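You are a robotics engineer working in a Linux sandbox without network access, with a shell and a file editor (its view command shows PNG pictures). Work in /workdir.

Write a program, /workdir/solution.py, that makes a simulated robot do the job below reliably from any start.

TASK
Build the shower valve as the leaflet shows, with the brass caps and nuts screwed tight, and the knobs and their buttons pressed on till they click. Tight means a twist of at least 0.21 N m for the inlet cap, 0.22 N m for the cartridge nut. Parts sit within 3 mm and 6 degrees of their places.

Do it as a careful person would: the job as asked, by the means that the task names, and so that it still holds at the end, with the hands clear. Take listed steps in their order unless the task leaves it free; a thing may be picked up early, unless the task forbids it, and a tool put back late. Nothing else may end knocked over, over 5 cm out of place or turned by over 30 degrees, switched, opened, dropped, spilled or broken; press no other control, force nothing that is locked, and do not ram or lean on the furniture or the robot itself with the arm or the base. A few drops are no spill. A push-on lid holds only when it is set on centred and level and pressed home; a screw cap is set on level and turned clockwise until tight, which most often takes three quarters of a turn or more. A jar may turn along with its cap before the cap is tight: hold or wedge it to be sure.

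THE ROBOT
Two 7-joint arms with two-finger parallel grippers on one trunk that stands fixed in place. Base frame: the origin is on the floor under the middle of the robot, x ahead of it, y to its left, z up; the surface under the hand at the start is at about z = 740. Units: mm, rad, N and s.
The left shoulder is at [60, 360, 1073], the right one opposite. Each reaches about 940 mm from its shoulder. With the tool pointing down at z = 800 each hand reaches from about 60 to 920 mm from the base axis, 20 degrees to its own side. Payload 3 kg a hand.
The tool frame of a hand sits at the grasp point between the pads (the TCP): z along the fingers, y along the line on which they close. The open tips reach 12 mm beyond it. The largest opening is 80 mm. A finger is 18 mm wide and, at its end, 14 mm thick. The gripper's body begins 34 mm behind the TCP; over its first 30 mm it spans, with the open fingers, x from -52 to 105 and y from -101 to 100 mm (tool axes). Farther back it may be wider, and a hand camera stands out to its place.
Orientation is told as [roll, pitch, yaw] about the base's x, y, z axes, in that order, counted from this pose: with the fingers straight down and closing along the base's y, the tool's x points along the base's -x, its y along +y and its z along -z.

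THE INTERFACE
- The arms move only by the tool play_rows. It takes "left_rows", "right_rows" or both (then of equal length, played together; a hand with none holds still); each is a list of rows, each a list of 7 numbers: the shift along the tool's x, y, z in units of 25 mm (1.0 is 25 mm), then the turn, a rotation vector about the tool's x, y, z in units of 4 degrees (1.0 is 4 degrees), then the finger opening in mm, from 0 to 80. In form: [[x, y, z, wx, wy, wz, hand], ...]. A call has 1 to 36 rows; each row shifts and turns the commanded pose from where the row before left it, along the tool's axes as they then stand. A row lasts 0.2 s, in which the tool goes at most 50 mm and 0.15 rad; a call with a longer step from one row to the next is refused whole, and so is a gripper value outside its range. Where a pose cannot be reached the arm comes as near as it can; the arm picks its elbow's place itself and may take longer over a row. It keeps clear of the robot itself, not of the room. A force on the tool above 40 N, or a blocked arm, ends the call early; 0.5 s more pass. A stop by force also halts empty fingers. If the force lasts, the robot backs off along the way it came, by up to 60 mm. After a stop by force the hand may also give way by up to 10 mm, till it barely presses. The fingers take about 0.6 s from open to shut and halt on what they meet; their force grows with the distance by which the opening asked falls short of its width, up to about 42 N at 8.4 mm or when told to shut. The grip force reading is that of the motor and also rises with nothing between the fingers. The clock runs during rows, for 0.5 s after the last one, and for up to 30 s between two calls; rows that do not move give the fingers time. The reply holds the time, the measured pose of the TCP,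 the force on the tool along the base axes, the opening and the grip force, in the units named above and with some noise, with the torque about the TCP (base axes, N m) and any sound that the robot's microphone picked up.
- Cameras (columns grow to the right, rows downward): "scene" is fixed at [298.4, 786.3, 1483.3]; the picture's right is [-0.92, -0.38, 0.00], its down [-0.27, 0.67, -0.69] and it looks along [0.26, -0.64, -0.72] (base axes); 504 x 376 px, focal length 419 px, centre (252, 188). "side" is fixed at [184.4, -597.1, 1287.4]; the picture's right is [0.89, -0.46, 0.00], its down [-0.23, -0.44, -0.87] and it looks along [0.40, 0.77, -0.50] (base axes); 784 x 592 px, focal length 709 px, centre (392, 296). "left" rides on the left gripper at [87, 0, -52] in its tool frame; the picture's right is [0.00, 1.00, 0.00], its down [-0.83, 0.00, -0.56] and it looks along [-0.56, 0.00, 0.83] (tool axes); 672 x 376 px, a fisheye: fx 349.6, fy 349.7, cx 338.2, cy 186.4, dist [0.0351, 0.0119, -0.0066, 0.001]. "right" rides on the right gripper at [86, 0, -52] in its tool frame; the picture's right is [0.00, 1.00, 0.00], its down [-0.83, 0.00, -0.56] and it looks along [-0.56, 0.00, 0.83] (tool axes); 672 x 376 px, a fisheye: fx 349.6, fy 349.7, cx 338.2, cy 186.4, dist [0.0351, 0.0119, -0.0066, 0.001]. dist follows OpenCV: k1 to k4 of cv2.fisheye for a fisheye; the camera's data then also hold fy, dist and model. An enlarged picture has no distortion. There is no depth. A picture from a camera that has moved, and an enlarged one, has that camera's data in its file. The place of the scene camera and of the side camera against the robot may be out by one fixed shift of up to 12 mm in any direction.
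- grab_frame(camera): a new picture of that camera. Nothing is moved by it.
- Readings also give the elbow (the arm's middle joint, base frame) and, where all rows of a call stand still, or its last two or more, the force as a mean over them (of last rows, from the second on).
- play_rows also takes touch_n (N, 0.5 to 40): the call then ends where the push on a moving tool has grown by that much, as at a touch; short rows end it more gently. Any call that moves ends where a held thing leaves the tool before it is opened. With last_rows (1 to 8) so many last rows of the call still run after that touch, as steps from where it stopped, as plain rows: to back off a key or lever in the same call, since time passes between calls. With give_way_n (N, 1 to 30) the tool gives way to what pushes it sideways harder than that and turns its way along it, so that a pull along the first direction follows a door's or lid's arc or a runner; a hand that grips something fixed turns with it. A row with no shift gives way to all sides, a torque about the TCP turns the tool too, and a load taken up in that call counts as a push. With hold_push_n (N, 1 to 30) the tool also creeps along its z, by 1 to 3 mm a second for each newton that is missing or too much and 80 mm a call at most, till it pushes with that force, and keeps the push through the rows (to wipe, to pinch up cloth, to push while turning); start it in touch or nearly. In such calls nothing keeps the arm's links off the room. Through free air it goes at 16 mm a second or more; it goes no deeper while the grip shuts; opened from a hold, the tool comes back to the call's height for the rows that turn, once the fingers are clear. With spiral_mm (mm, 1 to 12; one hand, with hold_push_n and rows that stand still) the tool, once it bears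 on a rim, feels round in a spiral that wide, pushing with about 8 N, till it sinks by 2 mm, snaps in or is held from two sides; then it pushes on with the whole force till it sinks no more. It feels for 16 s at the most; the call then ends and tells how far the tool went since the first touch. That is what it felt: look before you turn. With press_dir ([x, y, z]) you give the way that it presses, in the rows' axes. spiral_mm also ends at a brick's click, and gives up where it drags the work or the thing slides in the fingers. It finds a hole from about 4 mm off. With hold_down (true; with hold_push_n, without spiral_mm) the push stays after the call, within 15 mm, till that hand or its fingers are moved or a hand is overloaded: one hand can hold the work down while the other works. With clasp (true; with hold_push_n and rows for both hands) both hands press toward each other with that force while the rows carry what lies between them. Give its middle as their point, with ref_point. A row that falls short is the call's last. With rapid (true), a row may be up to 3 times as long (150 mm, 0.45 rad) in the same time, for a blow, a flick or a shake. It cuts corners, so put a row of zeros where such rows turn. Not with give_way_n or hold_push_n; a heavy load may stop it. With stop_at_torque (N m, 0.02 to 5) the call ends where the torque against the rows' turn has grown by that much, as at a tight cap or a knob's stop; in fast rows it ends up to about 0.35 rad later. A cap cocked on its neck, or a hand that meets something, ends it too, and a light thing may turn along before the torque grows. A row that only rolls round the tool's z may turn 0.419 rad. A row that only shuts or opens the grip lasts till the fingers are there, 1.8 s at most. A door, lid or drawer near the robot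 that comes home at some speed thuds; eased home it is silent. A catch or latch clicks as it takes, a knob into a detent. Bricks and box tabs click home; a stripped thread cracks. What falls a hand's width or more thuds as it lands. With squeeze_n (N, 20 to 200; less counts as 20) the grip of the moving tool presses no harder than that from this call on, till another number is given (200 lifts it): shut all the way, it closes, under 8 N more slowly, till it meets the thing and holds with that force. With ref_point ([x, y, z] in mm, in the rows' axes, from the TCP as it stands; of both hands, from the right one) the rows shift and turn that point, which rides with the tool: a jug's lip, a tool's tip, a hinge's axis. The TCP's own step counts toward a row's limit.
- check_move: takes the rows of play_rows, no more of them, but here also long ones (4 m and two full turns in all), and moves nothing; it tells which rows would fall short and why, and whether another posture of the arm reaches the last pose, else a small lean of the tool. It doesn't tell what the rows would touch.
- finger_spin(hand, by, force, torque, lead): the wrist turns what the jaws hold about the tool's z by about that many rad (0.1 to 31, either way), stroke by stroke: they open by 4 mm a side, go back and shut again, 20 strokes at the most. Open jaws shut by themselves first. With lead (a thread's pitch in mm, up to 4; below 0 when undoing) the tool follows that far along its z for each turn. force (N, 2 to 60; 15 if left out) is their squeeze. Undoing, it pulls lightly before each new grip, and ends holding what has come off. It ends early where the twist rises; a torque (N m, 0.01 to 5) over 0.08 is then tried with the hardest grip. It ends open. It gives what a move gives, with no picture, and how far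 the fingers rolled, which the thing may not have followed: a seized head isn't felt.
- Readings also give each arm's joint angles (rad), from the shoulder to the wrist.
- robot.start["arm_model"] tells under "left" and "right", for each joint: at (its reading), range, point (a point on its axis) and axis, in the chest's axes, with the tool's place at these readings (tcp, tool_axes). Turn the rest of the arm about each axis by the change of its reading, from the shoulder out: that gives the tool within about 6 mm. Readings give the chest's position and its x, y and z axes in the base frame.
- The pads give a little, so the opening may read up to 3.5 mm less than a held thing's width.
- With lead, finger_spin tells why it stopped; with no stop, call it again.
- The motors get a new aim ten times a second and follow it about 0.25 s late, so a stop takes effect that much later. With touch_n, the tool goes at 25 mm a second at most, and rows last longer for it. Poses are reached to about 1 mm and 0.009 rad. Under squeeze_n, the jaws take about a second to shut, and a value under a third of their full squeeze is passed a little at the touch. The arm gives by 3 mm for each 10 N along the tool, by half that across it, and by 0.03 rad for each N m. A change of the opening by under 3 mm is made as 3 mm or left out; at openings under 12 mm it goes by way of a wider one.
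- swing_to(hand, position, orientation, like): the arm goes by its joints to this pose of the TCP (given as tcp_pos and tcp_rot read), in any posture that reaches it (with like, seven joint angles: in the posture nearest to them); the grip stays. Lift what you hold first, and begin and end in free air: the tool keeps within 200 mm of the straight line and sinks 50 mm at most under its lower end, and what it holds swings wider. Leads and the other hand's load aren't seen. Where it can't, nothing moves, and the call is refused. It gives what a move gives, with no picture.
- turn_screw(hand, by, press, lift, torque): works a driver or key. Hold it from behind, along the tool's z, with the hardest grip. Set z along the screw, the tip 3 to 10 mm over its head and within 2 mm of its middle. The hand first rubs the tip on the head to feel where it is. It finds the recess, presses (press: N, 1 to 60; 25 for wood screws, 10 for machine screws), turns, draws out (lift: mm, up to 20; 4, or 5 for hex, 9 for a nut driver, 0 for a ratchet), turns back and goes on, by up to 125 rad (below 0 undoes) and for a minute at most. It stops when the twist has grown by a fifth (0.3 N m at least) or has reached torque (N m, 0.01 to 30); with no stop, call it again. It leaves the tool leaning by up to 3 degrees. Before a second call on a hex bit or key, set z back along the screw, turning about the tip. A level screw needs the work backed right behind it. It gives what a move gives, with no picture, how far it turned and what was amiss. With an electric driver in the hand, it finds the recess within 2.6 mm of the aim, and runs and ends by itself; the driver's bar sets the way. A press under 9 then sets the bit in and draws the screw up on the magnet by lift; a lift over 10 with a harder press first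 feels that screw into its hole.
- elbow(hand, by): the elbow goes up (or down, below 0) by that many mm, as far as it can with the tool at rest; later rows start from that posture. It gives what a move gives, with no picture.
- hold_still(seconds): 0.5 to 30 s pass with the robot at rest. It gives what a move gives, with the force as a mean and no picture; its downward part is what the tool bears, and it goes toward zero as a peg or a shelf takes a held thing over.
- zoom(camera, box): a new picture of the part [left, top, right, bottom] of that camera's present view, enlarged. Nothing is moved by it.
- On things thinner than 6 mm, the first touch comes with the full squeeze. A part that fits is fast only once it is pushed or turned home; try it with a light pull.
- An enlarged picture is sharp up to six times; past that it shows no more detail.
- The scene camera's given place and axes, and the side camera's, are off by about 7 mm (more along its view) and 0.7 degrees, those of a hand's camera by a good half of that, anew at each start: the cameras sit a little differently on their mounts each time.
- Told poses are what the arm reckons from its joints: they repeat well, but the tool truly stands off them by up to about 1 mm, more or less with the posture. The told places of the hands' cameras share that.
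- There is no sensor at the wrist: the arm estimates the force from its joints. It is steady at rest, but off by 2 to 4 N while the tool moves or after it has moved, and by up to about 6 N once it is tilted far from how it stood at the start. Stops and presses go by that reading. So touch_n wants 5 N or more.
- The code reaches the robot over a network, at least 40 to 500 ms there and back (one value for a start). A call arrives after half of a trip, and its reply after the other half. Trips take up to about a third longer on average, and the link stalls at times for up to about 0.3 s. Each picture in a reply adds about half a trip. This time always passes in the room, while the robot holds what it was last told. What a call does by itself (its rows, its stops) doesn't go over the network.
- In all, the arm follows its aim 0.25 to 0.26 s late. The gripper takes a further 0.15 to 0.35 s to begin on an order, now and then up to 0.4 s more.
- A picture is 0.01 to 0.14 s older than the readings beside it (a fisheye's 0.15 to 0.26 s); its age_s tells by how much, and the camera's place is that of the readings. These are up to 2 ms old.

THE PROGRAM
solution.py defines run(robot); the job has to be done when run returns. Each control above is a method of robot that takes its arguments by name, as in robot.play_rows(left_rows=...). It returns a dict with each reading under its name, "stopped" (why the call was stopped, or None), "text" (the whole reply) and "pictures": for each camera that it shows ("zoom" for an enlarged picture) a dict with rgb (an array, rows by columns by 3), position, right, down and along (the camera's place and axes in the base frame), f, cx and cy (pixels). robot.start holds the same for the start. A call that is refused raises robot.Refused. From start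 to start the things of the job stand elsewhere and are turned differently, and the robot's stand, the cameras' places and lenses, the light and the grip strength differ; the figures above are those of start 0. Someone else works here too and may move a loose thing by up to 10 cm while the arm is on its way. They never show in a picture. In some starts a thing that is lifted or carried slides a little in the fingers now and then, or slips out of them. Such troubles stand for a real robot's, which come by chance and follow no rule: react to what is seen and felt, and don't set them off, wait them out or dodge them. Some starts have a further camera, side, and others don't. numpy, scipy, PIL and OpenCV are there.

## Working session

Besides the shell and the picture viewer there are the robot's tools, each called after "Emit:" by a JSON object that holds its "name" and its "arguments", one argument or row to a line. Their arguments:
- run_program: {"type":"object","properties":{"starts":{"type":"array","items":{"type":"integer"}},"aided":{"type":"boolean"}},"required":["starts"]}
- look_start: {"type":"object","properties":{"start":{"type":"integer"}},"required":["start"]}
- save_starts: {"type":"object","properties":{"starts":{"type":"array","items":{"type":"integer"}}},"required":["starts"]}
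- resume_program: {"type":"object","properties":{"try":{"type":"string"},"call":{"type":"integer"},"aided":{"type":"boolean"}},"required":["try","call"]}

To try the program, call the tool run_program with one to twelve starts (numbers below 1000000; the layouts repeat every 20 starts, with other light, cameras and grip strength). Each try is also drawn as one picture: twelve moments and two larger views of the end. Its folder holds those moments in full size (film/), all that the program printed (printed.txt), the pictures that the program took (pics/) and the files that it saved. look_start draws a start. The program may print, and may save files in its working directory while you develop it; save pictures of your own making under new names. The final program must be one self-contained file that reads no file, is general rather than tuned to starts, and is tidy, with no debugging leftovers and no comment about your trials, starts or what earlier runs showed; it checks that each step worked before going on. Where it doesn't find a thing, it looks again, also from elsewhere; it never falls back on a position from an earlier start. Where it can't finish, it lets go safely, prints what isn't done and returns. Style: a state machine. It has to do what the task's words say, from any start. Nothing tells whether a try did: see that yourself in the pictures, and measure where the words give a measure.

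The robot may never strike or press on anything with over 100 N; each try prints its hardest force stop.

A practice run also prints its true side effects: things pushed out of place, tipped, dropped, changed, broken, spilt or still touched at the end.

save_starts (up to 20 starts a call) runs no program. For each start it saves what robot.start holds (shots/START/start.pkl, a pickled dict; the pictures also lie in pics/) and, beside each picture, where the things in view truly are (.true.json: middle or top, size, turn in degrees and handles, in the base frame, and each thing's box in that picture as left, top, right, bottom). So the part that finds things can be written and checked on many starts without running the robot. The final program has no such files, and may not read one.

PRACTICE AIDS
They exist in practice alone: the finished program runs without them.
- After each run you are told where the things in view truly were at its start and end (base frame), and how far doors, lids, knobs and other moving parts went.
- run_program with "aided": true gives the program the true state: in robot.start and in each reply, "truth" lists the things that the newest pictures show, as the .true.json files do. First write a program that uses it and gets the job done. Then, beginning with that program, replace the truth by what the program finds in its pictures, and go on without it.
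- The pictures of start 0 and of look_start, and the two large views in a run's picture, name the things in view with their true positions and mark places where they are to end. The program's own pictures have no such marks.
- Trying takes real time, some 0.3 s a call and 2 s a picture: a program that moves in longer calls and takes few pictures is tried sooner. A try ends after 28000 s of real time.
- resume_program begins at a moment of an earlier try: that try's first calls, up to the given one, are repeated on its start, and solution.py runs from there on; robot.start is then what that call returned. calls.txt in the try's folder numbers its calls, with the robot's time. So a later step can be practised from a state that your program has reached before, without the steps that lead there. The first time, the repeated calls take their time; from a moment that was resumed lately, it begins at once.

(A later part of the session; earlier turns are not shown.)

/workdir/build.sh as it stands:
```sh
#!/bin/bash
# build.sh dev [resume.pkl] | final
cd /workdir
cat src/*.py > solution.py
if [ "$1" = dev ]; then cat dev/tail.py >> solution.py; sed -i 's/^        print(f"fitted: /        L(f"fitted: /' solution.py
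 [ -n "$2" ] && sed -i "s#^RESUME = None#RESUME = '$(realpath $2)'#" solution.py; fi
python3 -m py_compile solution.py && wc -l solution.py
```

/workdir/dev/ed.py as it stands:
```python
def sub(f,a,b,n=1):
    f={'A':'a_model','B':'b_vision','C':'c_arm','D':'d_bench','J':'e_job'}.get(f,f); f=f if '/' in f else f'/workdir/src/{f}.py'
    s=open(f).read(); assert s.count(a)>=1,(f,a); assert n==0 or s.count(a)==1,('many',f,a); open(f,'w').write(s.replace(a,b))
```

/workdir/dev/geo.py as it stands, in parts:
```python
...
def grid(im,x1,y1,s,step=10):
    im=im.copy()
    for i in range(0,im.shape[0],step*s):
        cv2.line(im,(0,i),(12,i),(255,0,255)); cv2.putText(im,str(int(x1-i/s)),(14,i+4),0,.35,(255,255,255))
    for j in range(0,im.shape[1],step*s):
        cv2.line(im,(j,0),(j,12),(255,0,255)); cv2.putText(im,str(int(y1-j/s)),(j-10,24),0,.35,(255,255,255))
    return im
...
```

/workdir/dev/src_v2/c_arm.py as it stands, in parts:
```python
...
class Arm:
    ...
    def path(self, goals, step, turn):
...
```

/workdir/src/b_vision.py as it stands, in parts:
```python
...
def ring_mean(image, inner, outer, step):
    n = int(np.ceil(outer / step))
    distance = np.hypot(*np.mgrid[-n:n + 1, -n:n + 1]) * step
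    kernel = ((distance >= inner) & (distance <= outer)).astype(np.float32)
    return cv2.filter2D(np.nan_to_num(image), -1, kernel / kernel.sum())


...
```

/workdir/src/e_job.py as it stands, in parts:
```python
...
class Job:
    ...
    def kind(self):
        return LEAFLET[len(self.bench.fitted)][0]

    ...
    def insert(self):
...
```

```bash
cd /workdir && cat src/e_job.py
```

```text
# ---------------------------------------------------------------- the job

AREA = Grid((190, -720), (980, 760), 2.0)
STATIONS = [(290, 540), (450, 540), (610, 540), (760, 540), (760, 320), (610, 320), (450, 320), (290, 320),
            (290, 100), (450, 100), (610, 100), (750, 100)]     # of the left hand; the right one's are opposite
SURVEY_HEIGHT = 1060.0
LEAN_UP, LEAN_DOWN = 0.9, -0.58                                 # the hand's steepest pitches at the table
LEANS = (0.0, 0.26, -0.26, 0.55, LEAN_DOWN, LEAN_UP)
LEAD = 1.5                                                      # of the threads
TRIES = 14                                                      # setbacks that one step may have


class State(Enum):
    SURVEY = auto()
    CALIBRATE = auto()
    CHOOSE = auto()
    SEARCH = auto()
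    SIGHT = auto()
    PICK = auto()
    SET_ASIDE = auto()
    CARRY = auto()
    INSERT = auto()
    PRESS = auto()
    SCREW = auto()
    CHECK = auto()
    RETAKE = auto()
    RECOVER = auto()
    FINISH = auto()
    DONE = auto()


def off_table(pose):
    """A pose, raised if need be so that the finger tips clear the table."""
    return pose.at_height(max(pose.position[2], TABLE + 1.5 + TIP * np.cos(pose.pitch) + 9 * abs(np.sin(pose.pitch))))


def grasp_pose(thing, yaw, pitch):
    pads = thing.foot + [0, 0, thing.kind.grip_at + 5] if thing.tilt == UPRIGHT else thing.middle
    return off_table(Pose.placing(np.array([0, 0, TIP - 5]), pads, yaw, pitch))


def gaze_pose(point, yaw, pitch=0.0):
    return Pose.placing(GAZE, point, yaw, pitch)


def lookouts(arm, point, yaw):
    """The poses from which an arm can look down on a point, those with the least lean first."""
    poses = (gaze_pose(point, yaw, pitch) for pitch in (0.0, 0.26, -0.26, 0.52))
    return (pose for pose in poses if arm.leeway(pose, pose.at_height(TRAVEL)) > 3)


def grip_width(thing, yaw):
    if thing.tilt == LYING:
        return thing.kind.height if abs(np.sin(yaw - thing.yaw)) > 0.7 else 2 * thing.kind.radius
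    return thing.kind.grip_width


def jaw_gap(thing, yaw):
    return min(80.0, grip_width(thing, yaw) + 14)


def rights(thing, yaw, pitch):
    """Whether swinging the hand from this grasp to its other steepest pitch turns a tipped thing towards upright."""
    if thing.tilt == LYING:
        return pitch == {1: LEAN_UP, -1: LEAN_DOWN}.get(round(np.cos(yaw - thing.yaw)))
    return thing.tilt == INVERTED and pitch in (LEAN_UP, LEAN_DOWN)


class Job:
    """The state machine. Each state is a method that does its work and returns the next state."""

    def __init__(self, robot):
        self.arms = [Arm(robot, "left"), Arm(robot, "right")]
        self.bench = Bench()
        self.views = {}         # of the first survey, for each arm
        self.thing = None       # the part that is being fetched, as it stood when it was taken
        self.grasp = None
        self.begin_step()

    def begin_step(self):
        self.seat = None        # where the part has to go, as the working arm saw it
        self.taken = False      # the part has been lifted and not put down again
        self.entered = False    # it has gone into its seat
        self.tight = False
        self.foot = None        # the height at which it was last felt on its seat
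        self.in_hand = None     # how it looked when it was taken
        self.lost_at = None     # where it was last known to be
        self.ruled_out = []     # what was taken for it, and turned out to be something else
        self.failed_grasps = []
        self.setbacks = 0

    def run(self):
        state = State.SURVEY
        while state is not State.DONE:
            try:
                state = getattr(self, state.name.lower())()
            except (Setback, self.arm.robot.Refused) as trouble:
                print(f"{state.name}: {trouble}")
                self.setbacks += 1
                if state is State.FINISH:
                    break
                state = State.RECOVER if self.setbacks <= TRIES else State.FINISH
        for kind, port in LEAFLET[len(self.bench.fitted):]:
            print(f"not done: {kind.name} on {port}")

    @property
    def kind(self):
        return LEAFLET[len(self.bench.fitted)][0]

    @property
    def port(self):
        return LEAFLET[len(self.bench.fitted)][1]

    @property
    def hold(self):
        """The middle of the held part in tool axes."""
        return self.grasp.axes.T @ (self.thing.middle - self.grasp.position)

    @property
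    def holding(self):
        return self.taken and self.arm.opening == 0 and self.arm.width > 5

    def foot_height(self):
        return self.arm.measured.position[2] - self.tcp_height(0)

    def tcp_height(self, foot):
        return TABLE + foot + self.kind.middle + self.hold[2]

    def missing(self):
        """The kinds that are still needed and whose place is not known."""
        kinds = [kind for kind, _ in LEAFLET[len(self.bench.fitted) + self.taken:]]
        for thing in self.bench.loose:
            kinds.remove(thing.kind)
        return kinds

    def use(self, arm):
        """Makes an arm the working one and gets the other out of its way."""
        if arm is not self.arm:
            self.seat = None
        for other in self.arms:
            if other is not arm and np.linalg.norm(other.pose.position - other.home.position) > 1:
                self.arm = other
                other.travel(other.home, rest=1)
        self.arm = arm

    # -------- finding things

    def overlook(self, arm, places):
        """Wide pictures from those of the places that the arm reaches."""
        self.use(arm)
        views = []
        for place in places:
            pose = Pose(np.array([*place, SURVEY_HEIGHT]), 0.0)
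            if arm.reaches(*arm.way_to(pose)):
                arm.travel(pose, rest=2)
                views.append(arm.look_wide())
        return views

    def overlook_all(self):
        return {arm: self.overlook(arm, [(x, y * arm.sign) for x, y in STATIONS]) for arm in self.arms}

    def survey(self):
        self.views = self.overlook_all()
        for arm, views in self.views.items():
            arm.mat = mat_colour(views)
            for view in views:
                view.mat = arm.mat
        if not self.bench.survey_valve(sum(self.views.values(), []), AREA):
            raise Setback("the valve is not to be seen")
        return State.CALIBRATE

    def calibrate(self):
        """Each camera looks at the valve from all sides, which tells how it sits on its mount."""
        bench, found = self.bench, []
        for arm in reversed(self.arms):
            self.use(arm)
            point = bench.valve + turn_z(bench.valve_yaw) @ [-15, 35 * arm.sign, 35]
            views = list(self.views[arm])
            for turn, yaw in enumerate(np.linspace(*arm.yaw_range(point), 7)):
                pose = gaze_pose(point, yaw).raised(90 * (turn % 3 == 1))
                if arm.reaches(*arm.way_to(pose)):
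                    arm.travel(pose, rest=2)
                    views.append(arm.look(point, 70))
            arm.mount, valve, yaw, share = calibrate(views, bench.valve, bench.valve_yaw)
            if share < 0.3:
                raise Setback(f"the {arm.side} camera's pictures do not fit the valve")
            found.append([*valve, yaw])
        bench.valve, bench.valve_yaw = np.mean(found, axis=0)[:3], np.mean(found, axis=0)[3]
        views, self.views = sum(self.views.values(), []), {}
        bench.survey_table(views, AREA)
        bench.survey_parts(views, AREA, self.missing())
        return State.CHOOSE

    def search(self):
        """Looks for the part round the place where it last was, then over the whole table."""
        lost_at, ruled_out, self.lost_at = self.lost_at, self.ruled_out, None
        if lost_at is not None:
            arm = min(self.arms, key=lambda a: np.linalg.norm(a.shoulder - lost_at) - 150 * (a is self.arm))
            views = self.overlook(arm, [(np.clip(lost_at[0] + ahead, 270, 750), lost_at[1] + aside)
                                        for ahead, aside in ((-130, 0), (-40, 60), (50, 0), (-40, -60))])
        else:
            views = sum(self.overlook_all().values(), [])
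            self.ruled_out, self.setbacks = [], self.setbacks + 3
        if views:
            self.bench.forget(views)
            self.bench.survey_parts(views, AREA, self.missing(), ruled_out)
        return State.CHOOSE if self.setbacks <= TRIES else State.FINISH

    def hover(self, point, yaw):
        for pose in lookouts(self.arm, point, yaw):
            if self.bench.clearance(pose, 80) > 10:
                return self.arm.travel(pose, rest=2)
        raise Setback("the place cannot be looked at")

    # -------- planning

    def seat_yaw(self, arm):
        """A screwed part starts with the wrist wound back; all else is held across the valve."""
        if self.kind.fixing is Fixing.SCREWED:
            return arm.yaw_range(self.bench.port(self.port))[1]
        return self.bench.valve_yaw - arm.sign * np.pi / 2

    def serves(self, arm):
        """Whether an arm can fit the present part."""
        seat, yaw = self.bench.port(self.port, self.kind.seat), self.seat_yaw(arm)
        poses = gaze_pose(seat + [0, 0, 30], yaw), Pose(seat + [0, 0, TIP + self.kind.grip_at], yaw)
        return arm.leeway(*poses) > 8

    def advances(self, thing, arm, pose):
        """Whether a grasp gets a thing to its seat or nearer upright, rather than only to a better spot."""
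        if thing.tilt == UPRIGHT:
            return pose.pitch == 0 and self.serves(arm)
        return rights(thing, pose.yaw, pose.pitch)

    def awkwardness(self, thing, arm, pose):
        """The cost of having the hand round a thing in this pose; infinite where it cannot be."""
        leeway = arm.leeway(pose, pose.raised(100), pose.at_height(TRAVEL))
        gap = self.bench.clearance(pose, jaw_gap(thing, pose.yaw), thing) if leeway > 6 else 0
        failures = sum(other is arm and failed.pitch == pose.pitch and abs(failed.yaw - pose.yaw) < 0.6
                       for other, failed in self.failed_grasps)
        return max(0, 14 - gap) ** 2 / 6 + max(0, 100 - leeway) / 50 + 3 * failures if gap > 2.5 else np.inf

    def grasps(self, thing, detours=True):
        """(cost, arm, pose) of the ways to take a thing; without detours, only those that advance the job."""
        period = np.pi if thing.kind is PLATE else np.pi / 2 if thing.tilt == LYING else np.pi / 12
        yaws = thing.yaw + (np.pi / 2 if thing.kind is PLATE else 0) + period * np.arange(-48, 49)
        for arm in self.arms:
            low, high = arm.yaw_range(thing.foot)
            for pitch in LEANS:
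                for yaw in yaws[(yaws > low) & (yaws < high)]:
                    pose = grasp_pose(thing, yaw, pitch)
                    detour = 0 if self.advances(thing, arm, pose) else 10 + 8 * abs(pitch)
                    cost = self.awkwardness(thing, arm, pose) if detours or not detour else np.inf
                    if cost < np.inf and any(lookouts(arm, thing.middle, yaw)):
                        yield cost + detour, arm, pose

    def choose(self):
        if len(self.bench.fitted) == len(LEAFLET):
            return State.FINISH
        if self.kind in self.missing():
            return State.SEARCH
        things = [thing for thing in self.bench.loose if thing.kind is self.kind]
        seat = self.bench.port(self.port)
        options = [(cost + 0.2 * abs(pose.yaw - self.seat_yaw(arm)) + 0.3 * (arm is not self.arm)
                    + np.linalg.norm(thing.foot - seat) / 150 + np.linalg.norm(arm.shoulder - seat) / 200, arm, thing, pose)
                   for thing in things for cost, arm, pose in self.grasps(thing)]
        for _, arm, thing, pose in sorted(options, key=lambda option: option[0])[:30]:
            self.use(arm)
            if arm.reaches(*arm.way_to(pose)):
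                self.thing, self.grasp = thing, pose
                to_seat = thing.tilt == UPRIGHT and self.advances(thing, arm, pose)
                return State.SIGHT if to_seat and self.seat is None else State.PICK
        self.bench.loose = [thing for thing in self.bench.loose if thing not in things]
        raise Setback(f"no hand can get at the {self.kind.name}")

    # -------- fetching a part

    def seat_outline(self, view):
        """The edges that tell where the present part has to go."""
        bench, kind = self.bench, self.kind
        if kind in (RED_BUTTON, BLUE_BUTTON):
            return placed(part_outline(BLACK_KNOB), bench.port(self.port, BLACK_KNOB.seat))
        if kind in (PLATE, STOP_RING, BLACK_KNOB, CHROME_KNOB):
            names = ("TEMP", "FLOW") if kind is PLATE else (self.port,)
            return joined([placed(outline(SLEEVE.circles[:2]), bench.port(name, SLEEVE.seat)) for name in names])
        bare = [name for name in LABEL_HALF if all(port != name for _, port in bench.fitted)]
        return placed(valve_edges(view, bench.valve, bench.valve_yaw, bare), bench.valve, bench.valve_yaw)

    def sight(self):
        """Looks at the seat with the hand turned as it will be when it fits the part."""
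        arm, kind = self.arm, self.kind
        seat, yaw = self.bench.port(self.port, kind.seat), self.seat_yaw(arm)
        arm.opening = 80.0
        self.hover(seat + (40 * Pose(seat, yaw).axes[:, 0] if kind is PLATE else 0), yaw)
        view = arm.look(seat, 32 if kind.seat > 75 else 62)
        shift, share = match(view, self.seat_outline(view), 3)
        if share < 0.3:
            raise Setback(f"the seat of the {kind.name} is not to be seen")
        self.seat = seat + shift
        return State.PICK

    def held_look(self):
        """How far down the camera's picture the held part shows, in mm; None if it does not show."""
        arm = self.arm
        turn = arm.measured_axes @ self.grasp.axes.T
        points, tangents = self.thing.place(part_outline(self.kind))
        points, tangents = (points - self.grasp.position) @ turn.T + arm.measured.position, tangents @ turn.T
        view = arm.look(points.mean(axis=0), self.kind.radius + 14)
        shown = view.shows(view.project(points))
        shift, fit = locate(view, (points[shown], tangents[shown]), 6, plane=view.axes)
        return shift @ view.axes[:, 1] if fit > 0.25 else None

    def inspect(self):
        """Takes a close look at the chosen part and fits the grasp to how it really stands."""
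        arm, expected, kind = self.arm, self.thing, self.kind
        self.hover(expected.middle + (50 * self.grasp.axes[:, 0] if kind is PLATE else 0), self.grasp.yaw)
        thing = recognise(arm.look(expected.middle, 130 if kind is PLATE else kind.height / 2 + 28), expected)
        self.bench.loose.remove(expected)
        self.lost_at = expected.foot
        if thing is None:
            self.ruled_out.append(expected)
            raise Setback(f"the {kind.name} is not where it was")
        self.thing, self.grasp = thing, grasp_pose(thing, self.grasp.yaw + thing.yaw - expected.yaw, self.grasp.pitch)
        if thing.tilt != expected.tilt or abs(thing.yaw - expected.yaw) > 0.5 or np.isinf(
                self.awkwardness(thing, arm, self.grasp)):
            self.bench.loose.append(thing)
            raise Setback(f"the {kind.name} has to be taken in another way")

    def pick(self):
        arm, kind = self.arm, self.kind
        arm.opening = jaw_gap(self.thing, self.grasp.yaw)
        self.failed_grasps.append((arm, self.grasp))
        self.inspect()
        thing, planned = self.thing, self.grasp
        arm.move(planned.at_height(arm.pose.position[2]), planned.raised(70))
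        if arm.feel_down(planned.position[2], TOUCH, step=4):
            raise Setback(f"the hand met something on its way to the {kind.name}")
        arm.shut()
        if not -4.5 - 6 * (thing.tilt != UPRIGHT) < arm.width - grip_width(thing, planned.yaw) < 1.5:
            arm.open(jaw_gap(thing, planned.yaw))
            raise Setback(f"the fingers did not find the {kind.name}")
        self.failed_grasps, self.ruled_out = [], []
        self.taken, self.grasp, across = True, replace(planned, position=arm.measured.position), planned.axes[:, 1]
        thing.foot = thing.foot + across * (across @ (self.grasp.position - thing.foot))
        if thing.tilt != UPRIGHT or not self.advances(thing, arm, planned):
            return State.SET_ASIDE
        self.in_hand = self.held_look()
        return State.CARRY

    def bring(self, goal):
        """Carries the held part to a pose, no higher over the things below than is safe."""
        arm = self.arm
        way = [arm.pose] + arm.path(arm.way_across(arm.pose, goal)[1:], 22.0, 0.13)
        load = (self.thing.hull() - self.grasp.position) @ self.grasp.axes
        way = self.bench.skim(way, arm.width, load, 75 if self.missing() else 20)
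        arm.move(*way, goal, step=32.0, turn=0.135, rest=2)

    def lay_down(self, spot, yaw):
        """The pose that puts the held part on a spot, turned towards upright if it can be, and how it then stands."""
        thing, pitch = self.thing, self.grasp.pitch
        after = Thing(thing.kind, spot, thing.yaw + yaw - self.grasp.yaw, thing.tilt)
        if rights(thing, self.grasp.yaw, pitch):
            after = Thing(thing.kind, spot, yaw + np.pi * (pitch == LEAN_DOWN), thing.tilt - LYING)
            pitch = LEAN_UP + LEAN_DOWN - pitch
        return off_table(Pose.placing(self.hold, after.middle, yaw, pitch)), after

    def places_aside(self):
        """(pose, thing) for the places where the held part can be put down and well be taken again, nearest first."""
        arm = self.arm
        if self.kind is PLATE and self.thing.foot[2] < TABLE + 20:
            yield self.grasp, self.thing
        for spot in self.bench.free_spots(arm.pose.position, 135 if self.kind is PLATE else self.kind.radius + 45):
            for yaw in sorted(np.linspace(*arm.yaw_range(spot), 13), key=lambda yaw: abs(yaw - arm.pose.yaw)):
                pose, after = self.lay_down(spot, yaw)
                if self.awkwardness(after, arm, pose) < 5:
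                    if any(cost < 4 for cost, _, _ in self.grasps(after, detours=False)):
                        yield pose, after
                    elif after.tilt != LYING:
                        break

    def set_aside(self):
        arm = self.arm
        for (pose, after), _ in zip(self.places_aside(), range(20)):
            if arm.reaches(*arm.way_to(pose)):
                break
        else:
            raise Setback("there is no free spot on the table")
        self.bring(pose.raised(16))
        arm.feel_down(pose.position[2] - 8, TOUCH)
        arm.open(jaw_gap(after, pose.yaw) + 4)
        self.taken = False
        self.bench.loose.append(after)
        arm.rise()
        return State.CHOOSE

    # -------- fitting it

    def carry(self):
        above = Pose.placing(self.hold, self.seat, self.seat_yaw(self.arm))
        self.bring(above.at_height(self.tcp_height(self.bench.stack_top(self.port) + 6)))
        now = self.held_look()
        if now is None or self.in_hand is None or abs(now - self.in_hand) > 0.8:
            raise Setback(f"the {self.kind.name} has slid in the fingers")
        return State.INSERT

    def insert(self):
        arm, kind = self.arm, self.kind
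        arm.feel_down(self.tcp_height(kind.seat - 3), TOUCH)
        for width in (3, 5):
            if self.foot_height() > kind.entered:
                arm.spiral(width, 10)
                arm.feel_down(self.tcp_height(kind.seat - 3), TOUCH)
        if self.foot_height() > kind.entered:
            raise Setback(f"the {kind.name} does not go in")
        self.entered = True
        if kind.fixing is Fixing.LAID and self.foot_height() < kind.seat + 1.5:
            return State.CHECK
        return State.SCREW if kind.fixing is Fixing.SCREWED else State.PRESS

    def is_home(self, foot):
        fixed = {Fixing.CLICKED: "snap" in self.arm.sounds or "click" in self.arm.sounds, Fixing.SCREWED: self.tight}
        return fixed.get(self.kind.fixing, True) and abs(foot - self.kind.seat) < 1.8

    def press(self):
        """Twisting keeps a round part from jamming in its bore; a knob or a button goes on straight."""
        kind = self.kind
        twist = 0.0 if kind.fixing is Fixing.CLICKED or kind is PLATE else 0.3
        for force in (10,) if kind.fixing is Fixing.LAID else (14, 24, 30, 30, 30):
            self.arm.push(force, twist)
            if force == 30 and self.is_home(self.foot_height()):
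                break
        return State.CHECK

    def wind_back(self, yaw, squeeze):
        """Lets go of a screwed part, turns back and takes it anew."""
        arm, kind = self.arm, self.kind
        held_at = arm.measured.at_height(max(arm.measured.position[2], self.tcp_height(kind.seat))).position
        arm.release(kind.grip_width + 9)
        arm.roll(arm.pose.yaw - yaw, 0.41)
        arm.move(replace(arm.pose, position=arm.pose.position + (held_at - arm.measured.position) * [0.6, 0.6, 1]))
        arm.open(kind.grip_width + 2)
        arm.shut(squeeze)

    def tighten(self):
        """Turns on slowly with the hardest grip; returns whether the part held against the twist that is asked."""
        arm = self.arm
        low, high = arm.yaw_range(self.seat)
        for twist, angle in ((0.25, 0.5), (0.38, 0.8), (0.25, 0.4)):
            self.wind_back((low + high) / 2, 200)
            stop = arm.roll(angle, 0.04, LEAD, stop_at_torque=twist)
            if twist < 0.3 and "torque" not in (stop or ""):
                return False
        return True

    def screw(self):
        arm = self.arm
        low, high = arm.yaw_range(self.seat)
        if self.tight:      # yet not home: it is cocked, and is undone first
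            self.tight = False
            self.wind_back(low, 200)
            arm.roll(low - high, 0.2, LEAD, stop_at_torque=0.8)
        arm.roll(arm.pose.yaw - low, 0.2, hold_push_n=7, stop_at_torque=0.3)
        for stroke in range(8):
            self.wind_back(high, 24)
            stop = arm.roll(high - low, 0.3, LEAD, stop_at_torque=0.25)
            if (stop or stroke >= 3) and self.tighten():
                self.tight = True
                return State.CHECK
        raise Setback(f"the {self.kind.name} does not get tight")

    def check(self):
        """Lets go and feels for the part's top; a part that is pressed on gets more force till it is home."""
        arm, kind = self.arm, self.kind
        top = TABLE + kind.seat + kind.height + TIP
        start = top + 12 + max(0.0, self.foot_height() - kind.seat)
        arm.release(kind.grip_width + 9)
        arm.move(arm.pose.at_height(start), step=15)
        arm.move(Pose(np.array([*self.seat[:2], start]), arm.pose.yaw if self.entered else self.seat_yaw(arm)))
        arm.open(kind.straddle)
        pressed = self.entered and kind.fixing in (Fixing.PRESSED, Fixing.CLICKED)
        for force in (TOUCH, 20, 30, 38) if pressed else (TOUCH, 12):
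            arm.feel_down(top - (5 + 0.4 * force), force)
            self.foot = arm.measured.position[2] - top + kind.seat
            if self.is_home(self.foot) or self.foot < kind.seat - 1.8:
                break
        arm.rise()
        if self.is_home(self.foot):
            print(f"fitted: {kind.name} on {self.port}")
            self.bench.fitted.append((kind, self.port))
            arm.sounds = ""
            self.begin_step()
            return State.CHOOSE
        if self.foot < kind.seat - 1.8:
            self.taken, self.entered, self.lost_at = False, False, self.seat
            raise Setback(f"the {kind.name} is not on its seat")
        print(f"the {kind.name} is not home yet, {self.foot - kind.seat:.1f} mm over its seat")
        self.setbacks += 2
        return State.RETAKE if self.setbacks <= TRIES else State.FINISH

    def retake(self):
        """Takes hold again of a part that stands on its seat without being home."""
        arm, kind = self.arm, self.kind
        self.thing = Thing(kind, on_table(self.seat, self.foot), self.bench.valve_yaw)
        self.grasp = grasp_pose(self.thing, self.seat_yaw(arm), 0.0)
        arm.opening = jaw_gap(self.thing, self.grasp.yaw)
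        arm.travel(self.grasp.raised(kind.height + 4))
        if arm.feel_down(self.grasp.position[2], TOUCH):
            raise Setback(f"the hand met something beside the {kind.name}")
        arm.open(kind.grip_width + 2)
        arm.shut()
        if not self.holding:
            raise Setback(f"the fingers did not find the {kind.name} on its seat")
        self.entered = self.foot < kind.entered
        return State.INSERT

    # -------- setbacks and the end

    def recover(self):
        arm = self.arm
        if self.holding and not self.entered:
            self.seat = None
            return State.SET_ASIDE
        if self.taken and self.seat is not None and np.hypot(*(arm.measured.position - self.seat)[:2]) < 40:
            return State.CHECK
        if self.taken:
            self.taken, self.lost_at = False, arm.measured.position
        arm.rise()
        return State.SURVEY if self.bench.table is None else State.CHOOSE

    def finish(self):
        arm = self.arm
        if self.holding and not self.entered:
            self.set_aside()
        elif self.holding:
            arm.release(arm.width + 9)
        arm.rise()
        arm.travel(arm.home)
        return State.DONE


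def run(robot):
    Job(robot).run()
```

```bash
cd /workdir && cat dev/tail.py dev/s3.py dev/s4.py dev/sum.sh dev/lg.sh dev/ed.py; ls runs; df -h . | tail -1
```

```text
# ======== dev logging (not part of the final program)
import time as _time, pickle as _pickle, builtins as _b, traceback as _tb
np.set_printoptions(precision=2, suppress=True, linewidth=220)
_LOG = open("log.txt", "w", buffering=1)
def L(*a): _b.print(*a, file=_LOG)
def print(*a):
    L("PRINT", *a)
    if not str(a[0]).startswith("not done"): _b.print(f"[{_P.n}]", *(str(x)[:150] for x in a))
class _P:
    n = 0; clock = 0; job = None; truth = []
class _Proxy:
    def __init__(s, r): s._r = r; s.start = r.start; s.Refused = r.Refused
    def __getattr__(s, name):
        f = getattr(s._r, name)
        def g(**k):
            _P.n += 1
            r = f(**k); _P.clock = r.get("clock", _P.clock); _P.last = r
            if name == "check_move":
                if "fall short" in r["text"]: L(f"  {_P.n} check_move short", r["text"][:150])
            elif name == "zoom":
                _P.truth = r.get("truth", []); a = _P.job.arm
                L(f"  {_P.n} zoom {k['box']} tcp={a.measured.position} cmd-meas={a.pose.position - a.measured.position}")
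            else:
                h = k.get("hand") or ("left" if "left_rows" in k else "right")
                o = {a: b for a, b in k.items() if not a.endswith("_rows") and a not in ("like", "hand")}
                extra = [l for l in r["text"].split("\n") if (not l.startswith(("left", "right", "chest", "clock")) or "out of reach" in l) and "topped" not in l and "stops so far" not in l]
                L(f"  {_P.n} t={r['clock']} {name[:5]} {h[0]} n={len(k.get(h + '_rows', []))} {o} p={r[h + '_tcp_pos']} r={r[h + '_tcp_rot']} F={r[h + '_wrist_force']} Tz={r[h + '_ft_torque'][2]} w={r[h + '_grip_width']} g={r[h + '_grasp_force']} q={[round(x, 1) for x in r[h + '_joint angles']]}", (r["stopped"] or "").replace("the force on the tool changed by as much as was asked", "TOUCH").split("; the comm")[0].replace("stopped in ", "")[:170], extra or "")
            return r
        return g
def _near(name, p):
    T = [t for t in _P.truth if t["name"] == name]
    if not T: return None
    t = min(T, key=lambda t: np.hypot(t["centre"][0] - p[0], t["centre"][1] - p[1]))
    return np.array(t["centre"]) - p, t["tilt"], t["yaw"], t["foot_top_z"]
def _wrap(name, show):
    f = globals()[name]
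    def g(*a, **k):
        r = f(*a, **k); L("   ", name, *show(r, *a)); return r
    globals()[name] = g
_wrap("calibrate", lambda r, v, *a: (len(v), r[0][:3], r[0][3:] * 1000, r[1], r[2] * 1000, r[3]))
_wrap("match", lambda r, *a: r)
_wrap("recognise", lambda r, v, e, *a: (e.kind.name, r and (r.foot, round(r.yaw, 2), round(r.tilt, 1)), "truth-found", _near(e.kind.name, (r or e).middle)))
_held = Job.held_look
def _h(s):
    r = _held(s); c = s.arm.measured.position + s.arm.measured_axes @ s.grasp.axes.T @ (s.thing.middle - s.grasp.position)
    L("    held", s.kind.name, r, "truth-exp", _near(s.kind.name, c)); return r
Job.held_look = _h
_zoom = Arm.zoom
def _z(s, box):
    v = _zoom(s, box)
    _pickle.dump(dict(tcp=s.measured.position, side=s.side, mount=s.mount, mat=s.mat, truth=_P.truth, state=_P.state, step=len(_P.job.bench.fitted), thing=_P.job.thing and (_P.job.thing.kind.name, _P.job.thing.foot, _P.job.thing.yaw, _P.job.thing.tilt), axes=s.measured_axes, cam={k: x for k, x in _P.last["pictures"]["zoom"].items() if k != "rgb"}), open(f"z{_P.n:04d}.pkl", "wb"))
    return v
Arm.zoom = _z
def _state(name):
    f = getattr(Job, name)
    def g(s):
        _P.state = name; L(name.upper(), len(s.bench.fitted), "call", _P.n); t = _time.process_time()
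        _pickle.dump((name, s.bench.valve, s.bench.valve_yaw, s.bench.board, s.bench.table, s.bench.rest and (s.bench.rest.foot, s.bench.rest.yaw), [(x.kind.name, x.foot, x.yaw, x.tilt) for x in s.bench.loose], len(s.bench.fitted), [(a.mount, a.mat) for a in s.arms], s.lost_at), open(f"s{_P.n:04d}.pkl", "wb")) if name == "choose" else None
        r = f(s)
        if name in ("calibrate", "search"): L("    loose", [(x.kind.name[:9], x.foot[:2].round()) for x in s.bench.loose], "missing", [k.name for k in s.missing()], s.bench.board)
        if name == "choose" and r in (State.PICK, State.SIGHT): L("    ", s.kind.name, s.arm.side, s.thing.foot, "yaw %.2f pitch %.2f" % (s.grasp.yaw, s.grasp.pitch), "gap %.0f" % s.bench.clearance(s.grasp, jaw_gap(s.thing, s.grasp.yaw), s.thing), "cpu %.1f" % (_time.process_time() - t))
        return r
    setattr(Job, name, g)
for _s in State:
    if _s is not State.DONE: _state(_s.name.lower())
RESUME = None
def run(robot):
    px = _Proxy(robot)
    if RESUME:
        _lens = _pickle.load(open(RESUME.rsplit("/", 1)[0] + "/lens.pkl", "rb"))
        px.start = dict(robot.start, pictures=_lens)
    _pickle.dump({h: {k: v for k, v in px.start["pictures"][h].items() if k != "rgb"} for h in ("left", "right")}, open("lens.pkl", "wb"))
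    job = _P.job = Job(px)
    if RESUME:
        K = {k.name: k for k, _ in LEAFLET}; K["other"] = CHECK_VALVE; b = job.bench
        _, b.valve, b.valve_yaw, b.board, b.table, rest, loose, n, cal, job.lost_at = _pickle.load(open(RESUME, "rb"))
        b.rest = rest and Thing(PLATE, *rest); b.loose = [Thing(K[k], *x) if k != PLATE.name else b.rest for k, *x in loose]; b.fitted = list(LEAFLET[:n])
        for a, (m, c) in zip(job.arms, cal): a.mount, a.mat = m, c
        job.survey = lambda: (job.arms[0].rise(), job.arms[1].rise(), State.CHOOSE)[2]
    job.run()
    _b.print("fitted", len(job.bench.fitted), "calls", _P.n, "clock", _P.clock)
from s2 import *
for run in sys.argv[1:]:
    V,b,T=load(run); b.survey_parts(V,AREA,[k for k,_ in LEAFLET]); A=list(b.loose); t0=time.time()
    kinds=[k for k,_ in LEAFLET if k is not PLATE]; L=b.lumps(V,AREA,kinds)
    print(run,len(A),'false lumps',[(round(float(s),2),k.name[:8],f[:2].round().tolist(),round(b.gaps(f[None])[0])) for s,k,f in sorted(L,key=lambda x:-x[0]) if b.gaps(f[None])[0]>min(k.radius-8,4)][:4],round(time.time()-t0,1))
    print('   ',' '.join('%s %.2f/%.0f'%(t.kind.name[:8],*max([(s,np.linalg.norm(f-t.foot)) for s,k,f in L if k is t.kind and np.linalg.norm(f-t.foot)<15],default=(0,0))) for t in A if t.kind is not PLATE))
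from ds import *
for run in ('035_start22','036_start22','037_start22'):
    M=[(n,m) for n,m in metas(run) if m['state']=='shoot' and m['cam']['f']<700]; out=[]
    for i in range(0,len(M)-2):
        G=M[i:i+3]
        if len({(m['thing'][0],m['thing'][3],*m['thing'][1]) for n,m in G})>1 or G[0][1]['thing'][3]==0: continue
        k,foot,yaw,tilt=G[0][1]['thing']; V=[ldv(run,n,m) for n,m in G]; b=Bench()
        f=lambda L:max([(s,np.linalg.norm(x-foot)) for s,_,x in L if np.linalg.norm(x-foot)<30],default=(0,0))
        out.append('%s/%.0f lump %.2f/%.0f upr %.2f/%.0f'%(k[:9],tilt,*f(b.lumps(V,AREA,[K[k]])),*f(b.candidates(V,AREA,[K[k]]))))
    print(run,' | '.join(out))
#!/bin/bash
grep -v "zoom\|^  [0-9]* t=\|^CHOOSE\|^PICK\|^ALIGN\|^INSERT\|^CHECK\|^PRESS\|^SCREW" /workdir/runs/$1/log.txt | sed 's/array(//g; s/  */ /g; s/\([0-9]\.[0-9][0-9]\)[0-9]*/\1/g' | cut -c1-${2:-170}
#!/bin/bash
# lg.sh RUN from to [width]
awk -v a=$2 -v b=$3 '/^  [0-9]+ /{n=$1} n>=a&&n<=b' /workdir/runs/$1/log.txt | grep -v "^  [0-9]* zoom" | sed "s/array(//g; s/  */ /g; s/play_ //; s/{'position[^}]*}//; s/ {} / /; s/\([0-9]\.[0-9][0-9][0-9]\)[0-9]*/\1/g; s/'//g; s/ t=[0-9.]*//; s/, /,/g" | cut -c1-${4:-210}
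def sub(f,a,b,n=1):
    f={'A':'a_model','B':'b_vision','C':'c_arm','D':'d_bench','J':'e_job'}.get(f,f); f=f if '/' in f else f'/workdir/src/{f}.py'
    s=open(f).read(); assert s.count(a)>=1,(f,a); assert n==0 or s.count(a)==1,('many',f,a); open(f,'w').write(s.replace(a,b))
002_start1
003_start1
004_start1
005_start1
006_start1
007_start1
008_start1
009_start0
009_start12
009_start18
009_start3
009_start4
009_start7
010_start1
011_start1
012_start1
013_start1
014_start1
015_start1
016_start1
017_start1
018_start1
019_start1
020_start1
021_start1
022_start1
023_start1
024_start1
025_start1
025_start2
026_start1
027_start1
028_start1
029_start1
030_start0
030_start3
030_start4
030_start6
030_start7
030_start8
031_start1
032_start1
033_start22
033_start27
034_start22
035_start22
036_start22
037_start22
/dev/vda        252G  2.9G   79G   4% /
```

```bash
cd /workdir && cat dev/s2.py | head -30; python3 - <<'E'
import sys; sys.path.insert(0,'dev')
from ed import sub
sub('D','''* ring_mean(mat, 1.4 * kind.radius + 4, 1.4 * kind.radius + 12, grid.step))''','''* ring_mean(mat, 1.4 * kind.radius + 4, 1.4 * kind.radius + 12, grid.step) ** 3)''')
E
./build.sh dev; cd dev; python3 s3.py 025_start1 025_start2 030_start3 030_start6 030_start7 030_start8 033_start22 033_start27; python3 s4.py
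```

```text
from ld import *
import ld,re
def load(run):
    M=[(n,m) for n,m in metas(run) if m['state'] in ('survey','calibrate')]
    V=[ldv(run,n,m) for n,m in M if m['state']=='survey']
    last={m['side']:m for n,m in metas(run) if m['state'] not in('survey','calibrate')}
    s=pickle.load(open(sorted(glob.glob(f'/workdir/runs/{run}/s0*.pkl'))[0],'rb'))
    cal=[x for x in s if isinstance(x,list) and len(x)==2 and isinstance(x[0],tuple) and len(x[0])==2][0]
    for v in V:
        mount,v.mat=cal[v.m['side']=='right']; v.remount(mount)
    b=Bench(); b.valve,b.valve_yaw=s[1],s[2]; b.survey_table(V,AREA)
    T={(t['name'],*t['centre'][:2]) for n,m in M for t in m['truth']}
    return V,b,T
if __name__=='__main__':
  for run in sys.argv[1:]:
    V,b,T=load(run); t0=time.time()
    C=b.candidates(V,AREA,[k for k,_ in LEAFLET if k is not PLATE]); b.survey_parts(V,AREA,[k for k,_ in LEAFLET]); miss=[] if len(b.loose)==18 else [PLATE]
    out=[]; 
    for t in b.loose:
        if t.kind is PLATE: continue
        near=[x for x in T if np.hypot(x[1]-t.foot[0],x[2]-t.foot[1])<12]
        s=[c[0] for c in C if c[1] is t.kind and np.linalg.norm(c[2]-t.foot)<1][0]
        riv=max([(c[0],c[1].name) for c in C if c[1] is not t.kind and np.linalg.norm(c[2]-t.foot)<12],default=(0,''))
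        ok=(near and near[0][0]==t.kind.name) or (not near and t.kind.name in('chrome knob','blue knob button'))
        err=np.hypot(near[0][1]-t.foot[0],near[0][2]-t.foot[1]) if near else 0
        if not ok or s<0.45 or s-riv[0]<0.2 or err>2.5: out.append(f"{'' if ok else 'BAD '}{t.kind.name[:12]} {s:.2f} vs {riv[1][:9]} {riv[0]:.2f} e{err:.1f}")
    far=[(round(float(c[0]),2),c[1].name[:9],c[2][:2].round().tolist()) for c in sorted(C,key=lambda c:-c[0]) if all(np.linalg.norm(c[2]-t.foot)>12 for t in b.loose) and b.gaps(c[2][None])[0]>c[1].radius-8][:2]
    print(run,[k.name for k in miss],'; '.join(out),'| stray',far,f'{time.time()-t0:.0f}s')
1575 solution.py
025_start1 18 false lumps [(0.33, 'black kn', [978.0, 608.0], 200), (0.32, 'black kn', [978.0, 632.0], 200), (0.31, 'black kn', [978.0, 556.0], 200), (0.29, 'black kn', [978.0, 400.0], 59)] 4.4
    cartridg 0.71/4 chrome s 0.90/2 cartridg 0.54/0 chrome k 0.96/1 gauze st 0.96/2 chrome s 0.88/4 inlet ca 0.83/2 gauze st 0.97/1 blue kno 0.93/1 black kn 0.57/5 inlet ca 0.84/3 thermost 0.75/1 stop rin 0.51/2 red knob 0.96/0 check va 0.71/3 flow car 0.77/1 check va 0.72/2
025_start2 18 false lumps [(0.21, 'check va', [864.0, -298.0], 50), (0.2, 'check va', [836.0, 110.0], 7), (0.19, 'gauze st', [864.0, -296.0], 48), (0.17, 'check va', [978.0, -346.0], 104)] 4.2
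    cartridg 0.68/4 cartridg 0.72/3 chrome s 0.64/1 chrome s 0.86/1 stop rin 0.67/2 chrome k 0.87/4 gauze st 0.95/1 red knob 0.98/2 gauze st 0.95/1 inlet ca 0.80/1 inlet ca 0.91/1 black kn 0.89/1 blue kno 0.99/1 check va 0.76/1 check va 0.72/1 flow car 0.68/1 thermost 0.86/2
030_start3 18 false lumps [(0.2, 'check va', [764.0, -62.0], 8), (0.19, 'gauze st', [762.0, -60.0], 10), (0.18, 'check va', [948.0, -160.0], 40), (0.17, 'gauze st', [948.0, -156.0], 36)] 4.1
    cartridg 0.68/2 stop rin 0.78/3 cartridg 0.67/6 chrome s 0.78/2 chrome s 0.90/2 gauze st 0.97/0 gauze st 0.94/2 inlet ca 0.93/2 inlet ca 0.78/1 black kn 0.92/1 chrome k 0.98/2 check va 0.71/3 blue kno 0.92/2 red knob 0.99/2 thermost 0.87/2 check va 0.69/3 flow car 0.81/3
030_start6 18 false lumps [(0.29, 'black kn', [978.0, 650.0], 200), (0.28, 'black kn', [978.0, 308.0], 28), (0.27, 'black kn', [978.0, 334.0], 54), (0.22, 'chrome s', [378.0, 74.0], 6)] 4.1
    cartridg 0.70/2 stop rin 0.79/2 cartridg 0.72/2 chrome s 0.85/2 chrome s 0.92/3 chrome k 0.94/1 inlet ca 0.81/2 gauze st 0.96/1 red knob 1.00/1 inlet ca 0.82/0 gauze st 0.97/1 check va 0.63/2 blue kno 0.98/1 check va 0.69/1 thermost 0.92/1 flow car 0.82/1 black kn 0.53/11
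030_start7 18 false lumps [(0.3, 'black kn', [978.0, 528.0], 200), (0.29, 'black kn', [978.0, 586.0], 200), (0.29, 'black kn', [978.0, 682.0], 200), (0.25, 'black kn', [976.0, 642.0], 200)] 4.2
    cartridg 0.68/1 cartridg 0.70/2 chrome s 0.90/2 gauze st 0.95/1 chrome k 0.95/1 stop rin 0.73/1 inlet ca 0.89/1 chrome s 0.79/3 red knob 1.00/1 gauze st 0.95/1 inlet ca 0.92/1 black kn 0.92/1 check va 0.73/1 check va 0.65/1 thermost 0.70/2 blue kno 0.97/1 flow car 0.91/2
030_start8 18 false lumps [(0.22, 'check va', [852.0, 172.0], 17), (0.21, 'check va', [848.0, -236.0], 4), (0.21, 'check va', [804.0, -178.0], 3), (0.2, 'gauze st', [848.0, -234.0], 4)] 4.3
    cartridg 0.67/3 stop rin 0.77/1 cartridg 0.63/5 chrome s 0.79/3 gauze st 0.96/0 black kn 0.86/1 inlet ca 0.94/1 chrome k 0.93/3 inlet ca 0.95/0 gauze st 0.95/1 check va 0.68/1 blue kno 0.94/2 red knob 0.97/1 chrome s 0.86/6 thermost 0.90/2 check va 0.69/1 flow car 0.77/1
033_start22 18 false lumps [(0.2, 'check va', [838.0, 110.0], 43), (0.17, 'check va', [946.0, 158.0], 86), (0.16, 'gauze st', [838.0, 110.0], 43), (0.15, 'chrome s', [858.0, -292.0], 5)] 4.3
    cartridg 0.64/4 chrome k 0.84/3 chrome s 0.62/2 stop rin 0.72/3 chrome s 0.83/3 black kn 0.87/1 cartridg 0.71/3 gauze st 0.91/1 inlet ca 0.78/1 red knob 0.96/2 gauze st 0.91/1 blue kno 0.97/0 inlet ca 0.87/1 flow car 0.70/1 thermost 0.86/3 check va 0.65/2 check va 0.72/1
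033_start27 18 false lumps [(0.34, 'black kn', [978.0, 686.0], 200), (0.32, 'black kn', [978.0, 524.0], 115), (0.32, 'black kn', [978.0, 702.0], 200), (0.3, 'black kn', [976.0, 584.0], 175)] 4.3
    cartridg 0.71/3 cartridg 0.67/1 stop rin 0.79/1 chrome k 0.95/1 gauze st 0.96/1 chrome s 0.91/2 gauze st 0.97/1 red knob 1.00/1 chrome s 0.82/4 inlet ca 0.91/1 inlet ca 0.88/0 black kn 0.93/1 check va 0.68/1 check va 0.76/2 thermost 0.69/2 flow car 0.90/1 blue kno 0.98/0
035_start22 inlet cap/2 lump 0.72/3 upr 0.49/2 | inlet cap/3 lump 0.49/4 upr 0.34/4 | chrome sl/2 lump 0.91/11 upr 0.38/14 | chrome sl/3 lump 0.85/6 upr 0.39/3 | stop ring/3 lump 0.73/2 upr 0.60/0 | black kno/2 lump 0.55/7 upr 0.38/2 | black kno/3 lump 0.96/4 upr 0.31/5 | chrome kn/2 lump 0.79/8 upr 0.31/8 | chrome kn/3 lump 0.90/2 upr 0.47/1
036_start22 thermosta/2 lump 0.78/3 upr 0.00/0 | cartridge/2 lump 0.49/7 upr 0.25/7 | stop ring/2 lump 0.48/6 upr 0.27/10 | flow cart/2 lump 0.71/2 upr 0.15/9
037_start22 check val/2 lump 0.96/3 upr 0.00/0 | check val/3 lump 0.95/3 upr 0.00/0 | gauze str/2 lump 0.69/11 upr 0.47/10 | cartridge/2 lump 0.77/24 upr 0.21/26 | stop ring/2 lump 0.48/8 upr 0.25/7 | stop ring/3 lump 0.80/3 upr 0.64/3 | red knob /2 lump 0.83/4 upr 0.53/5 | red knob /3 lump 0.96/3 upr 0.59/4
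```

```bash
cd /workdir && python3 - <<'E'
import sys; sys.path.insert(0,'dev')
from ed import sub
sub('D','(self.lumps, 0.12)','(self.lumps, 0.38)')
E
./build.sh dev; cp -r src dev/src_v3
```

```text
1575 solution.py
```

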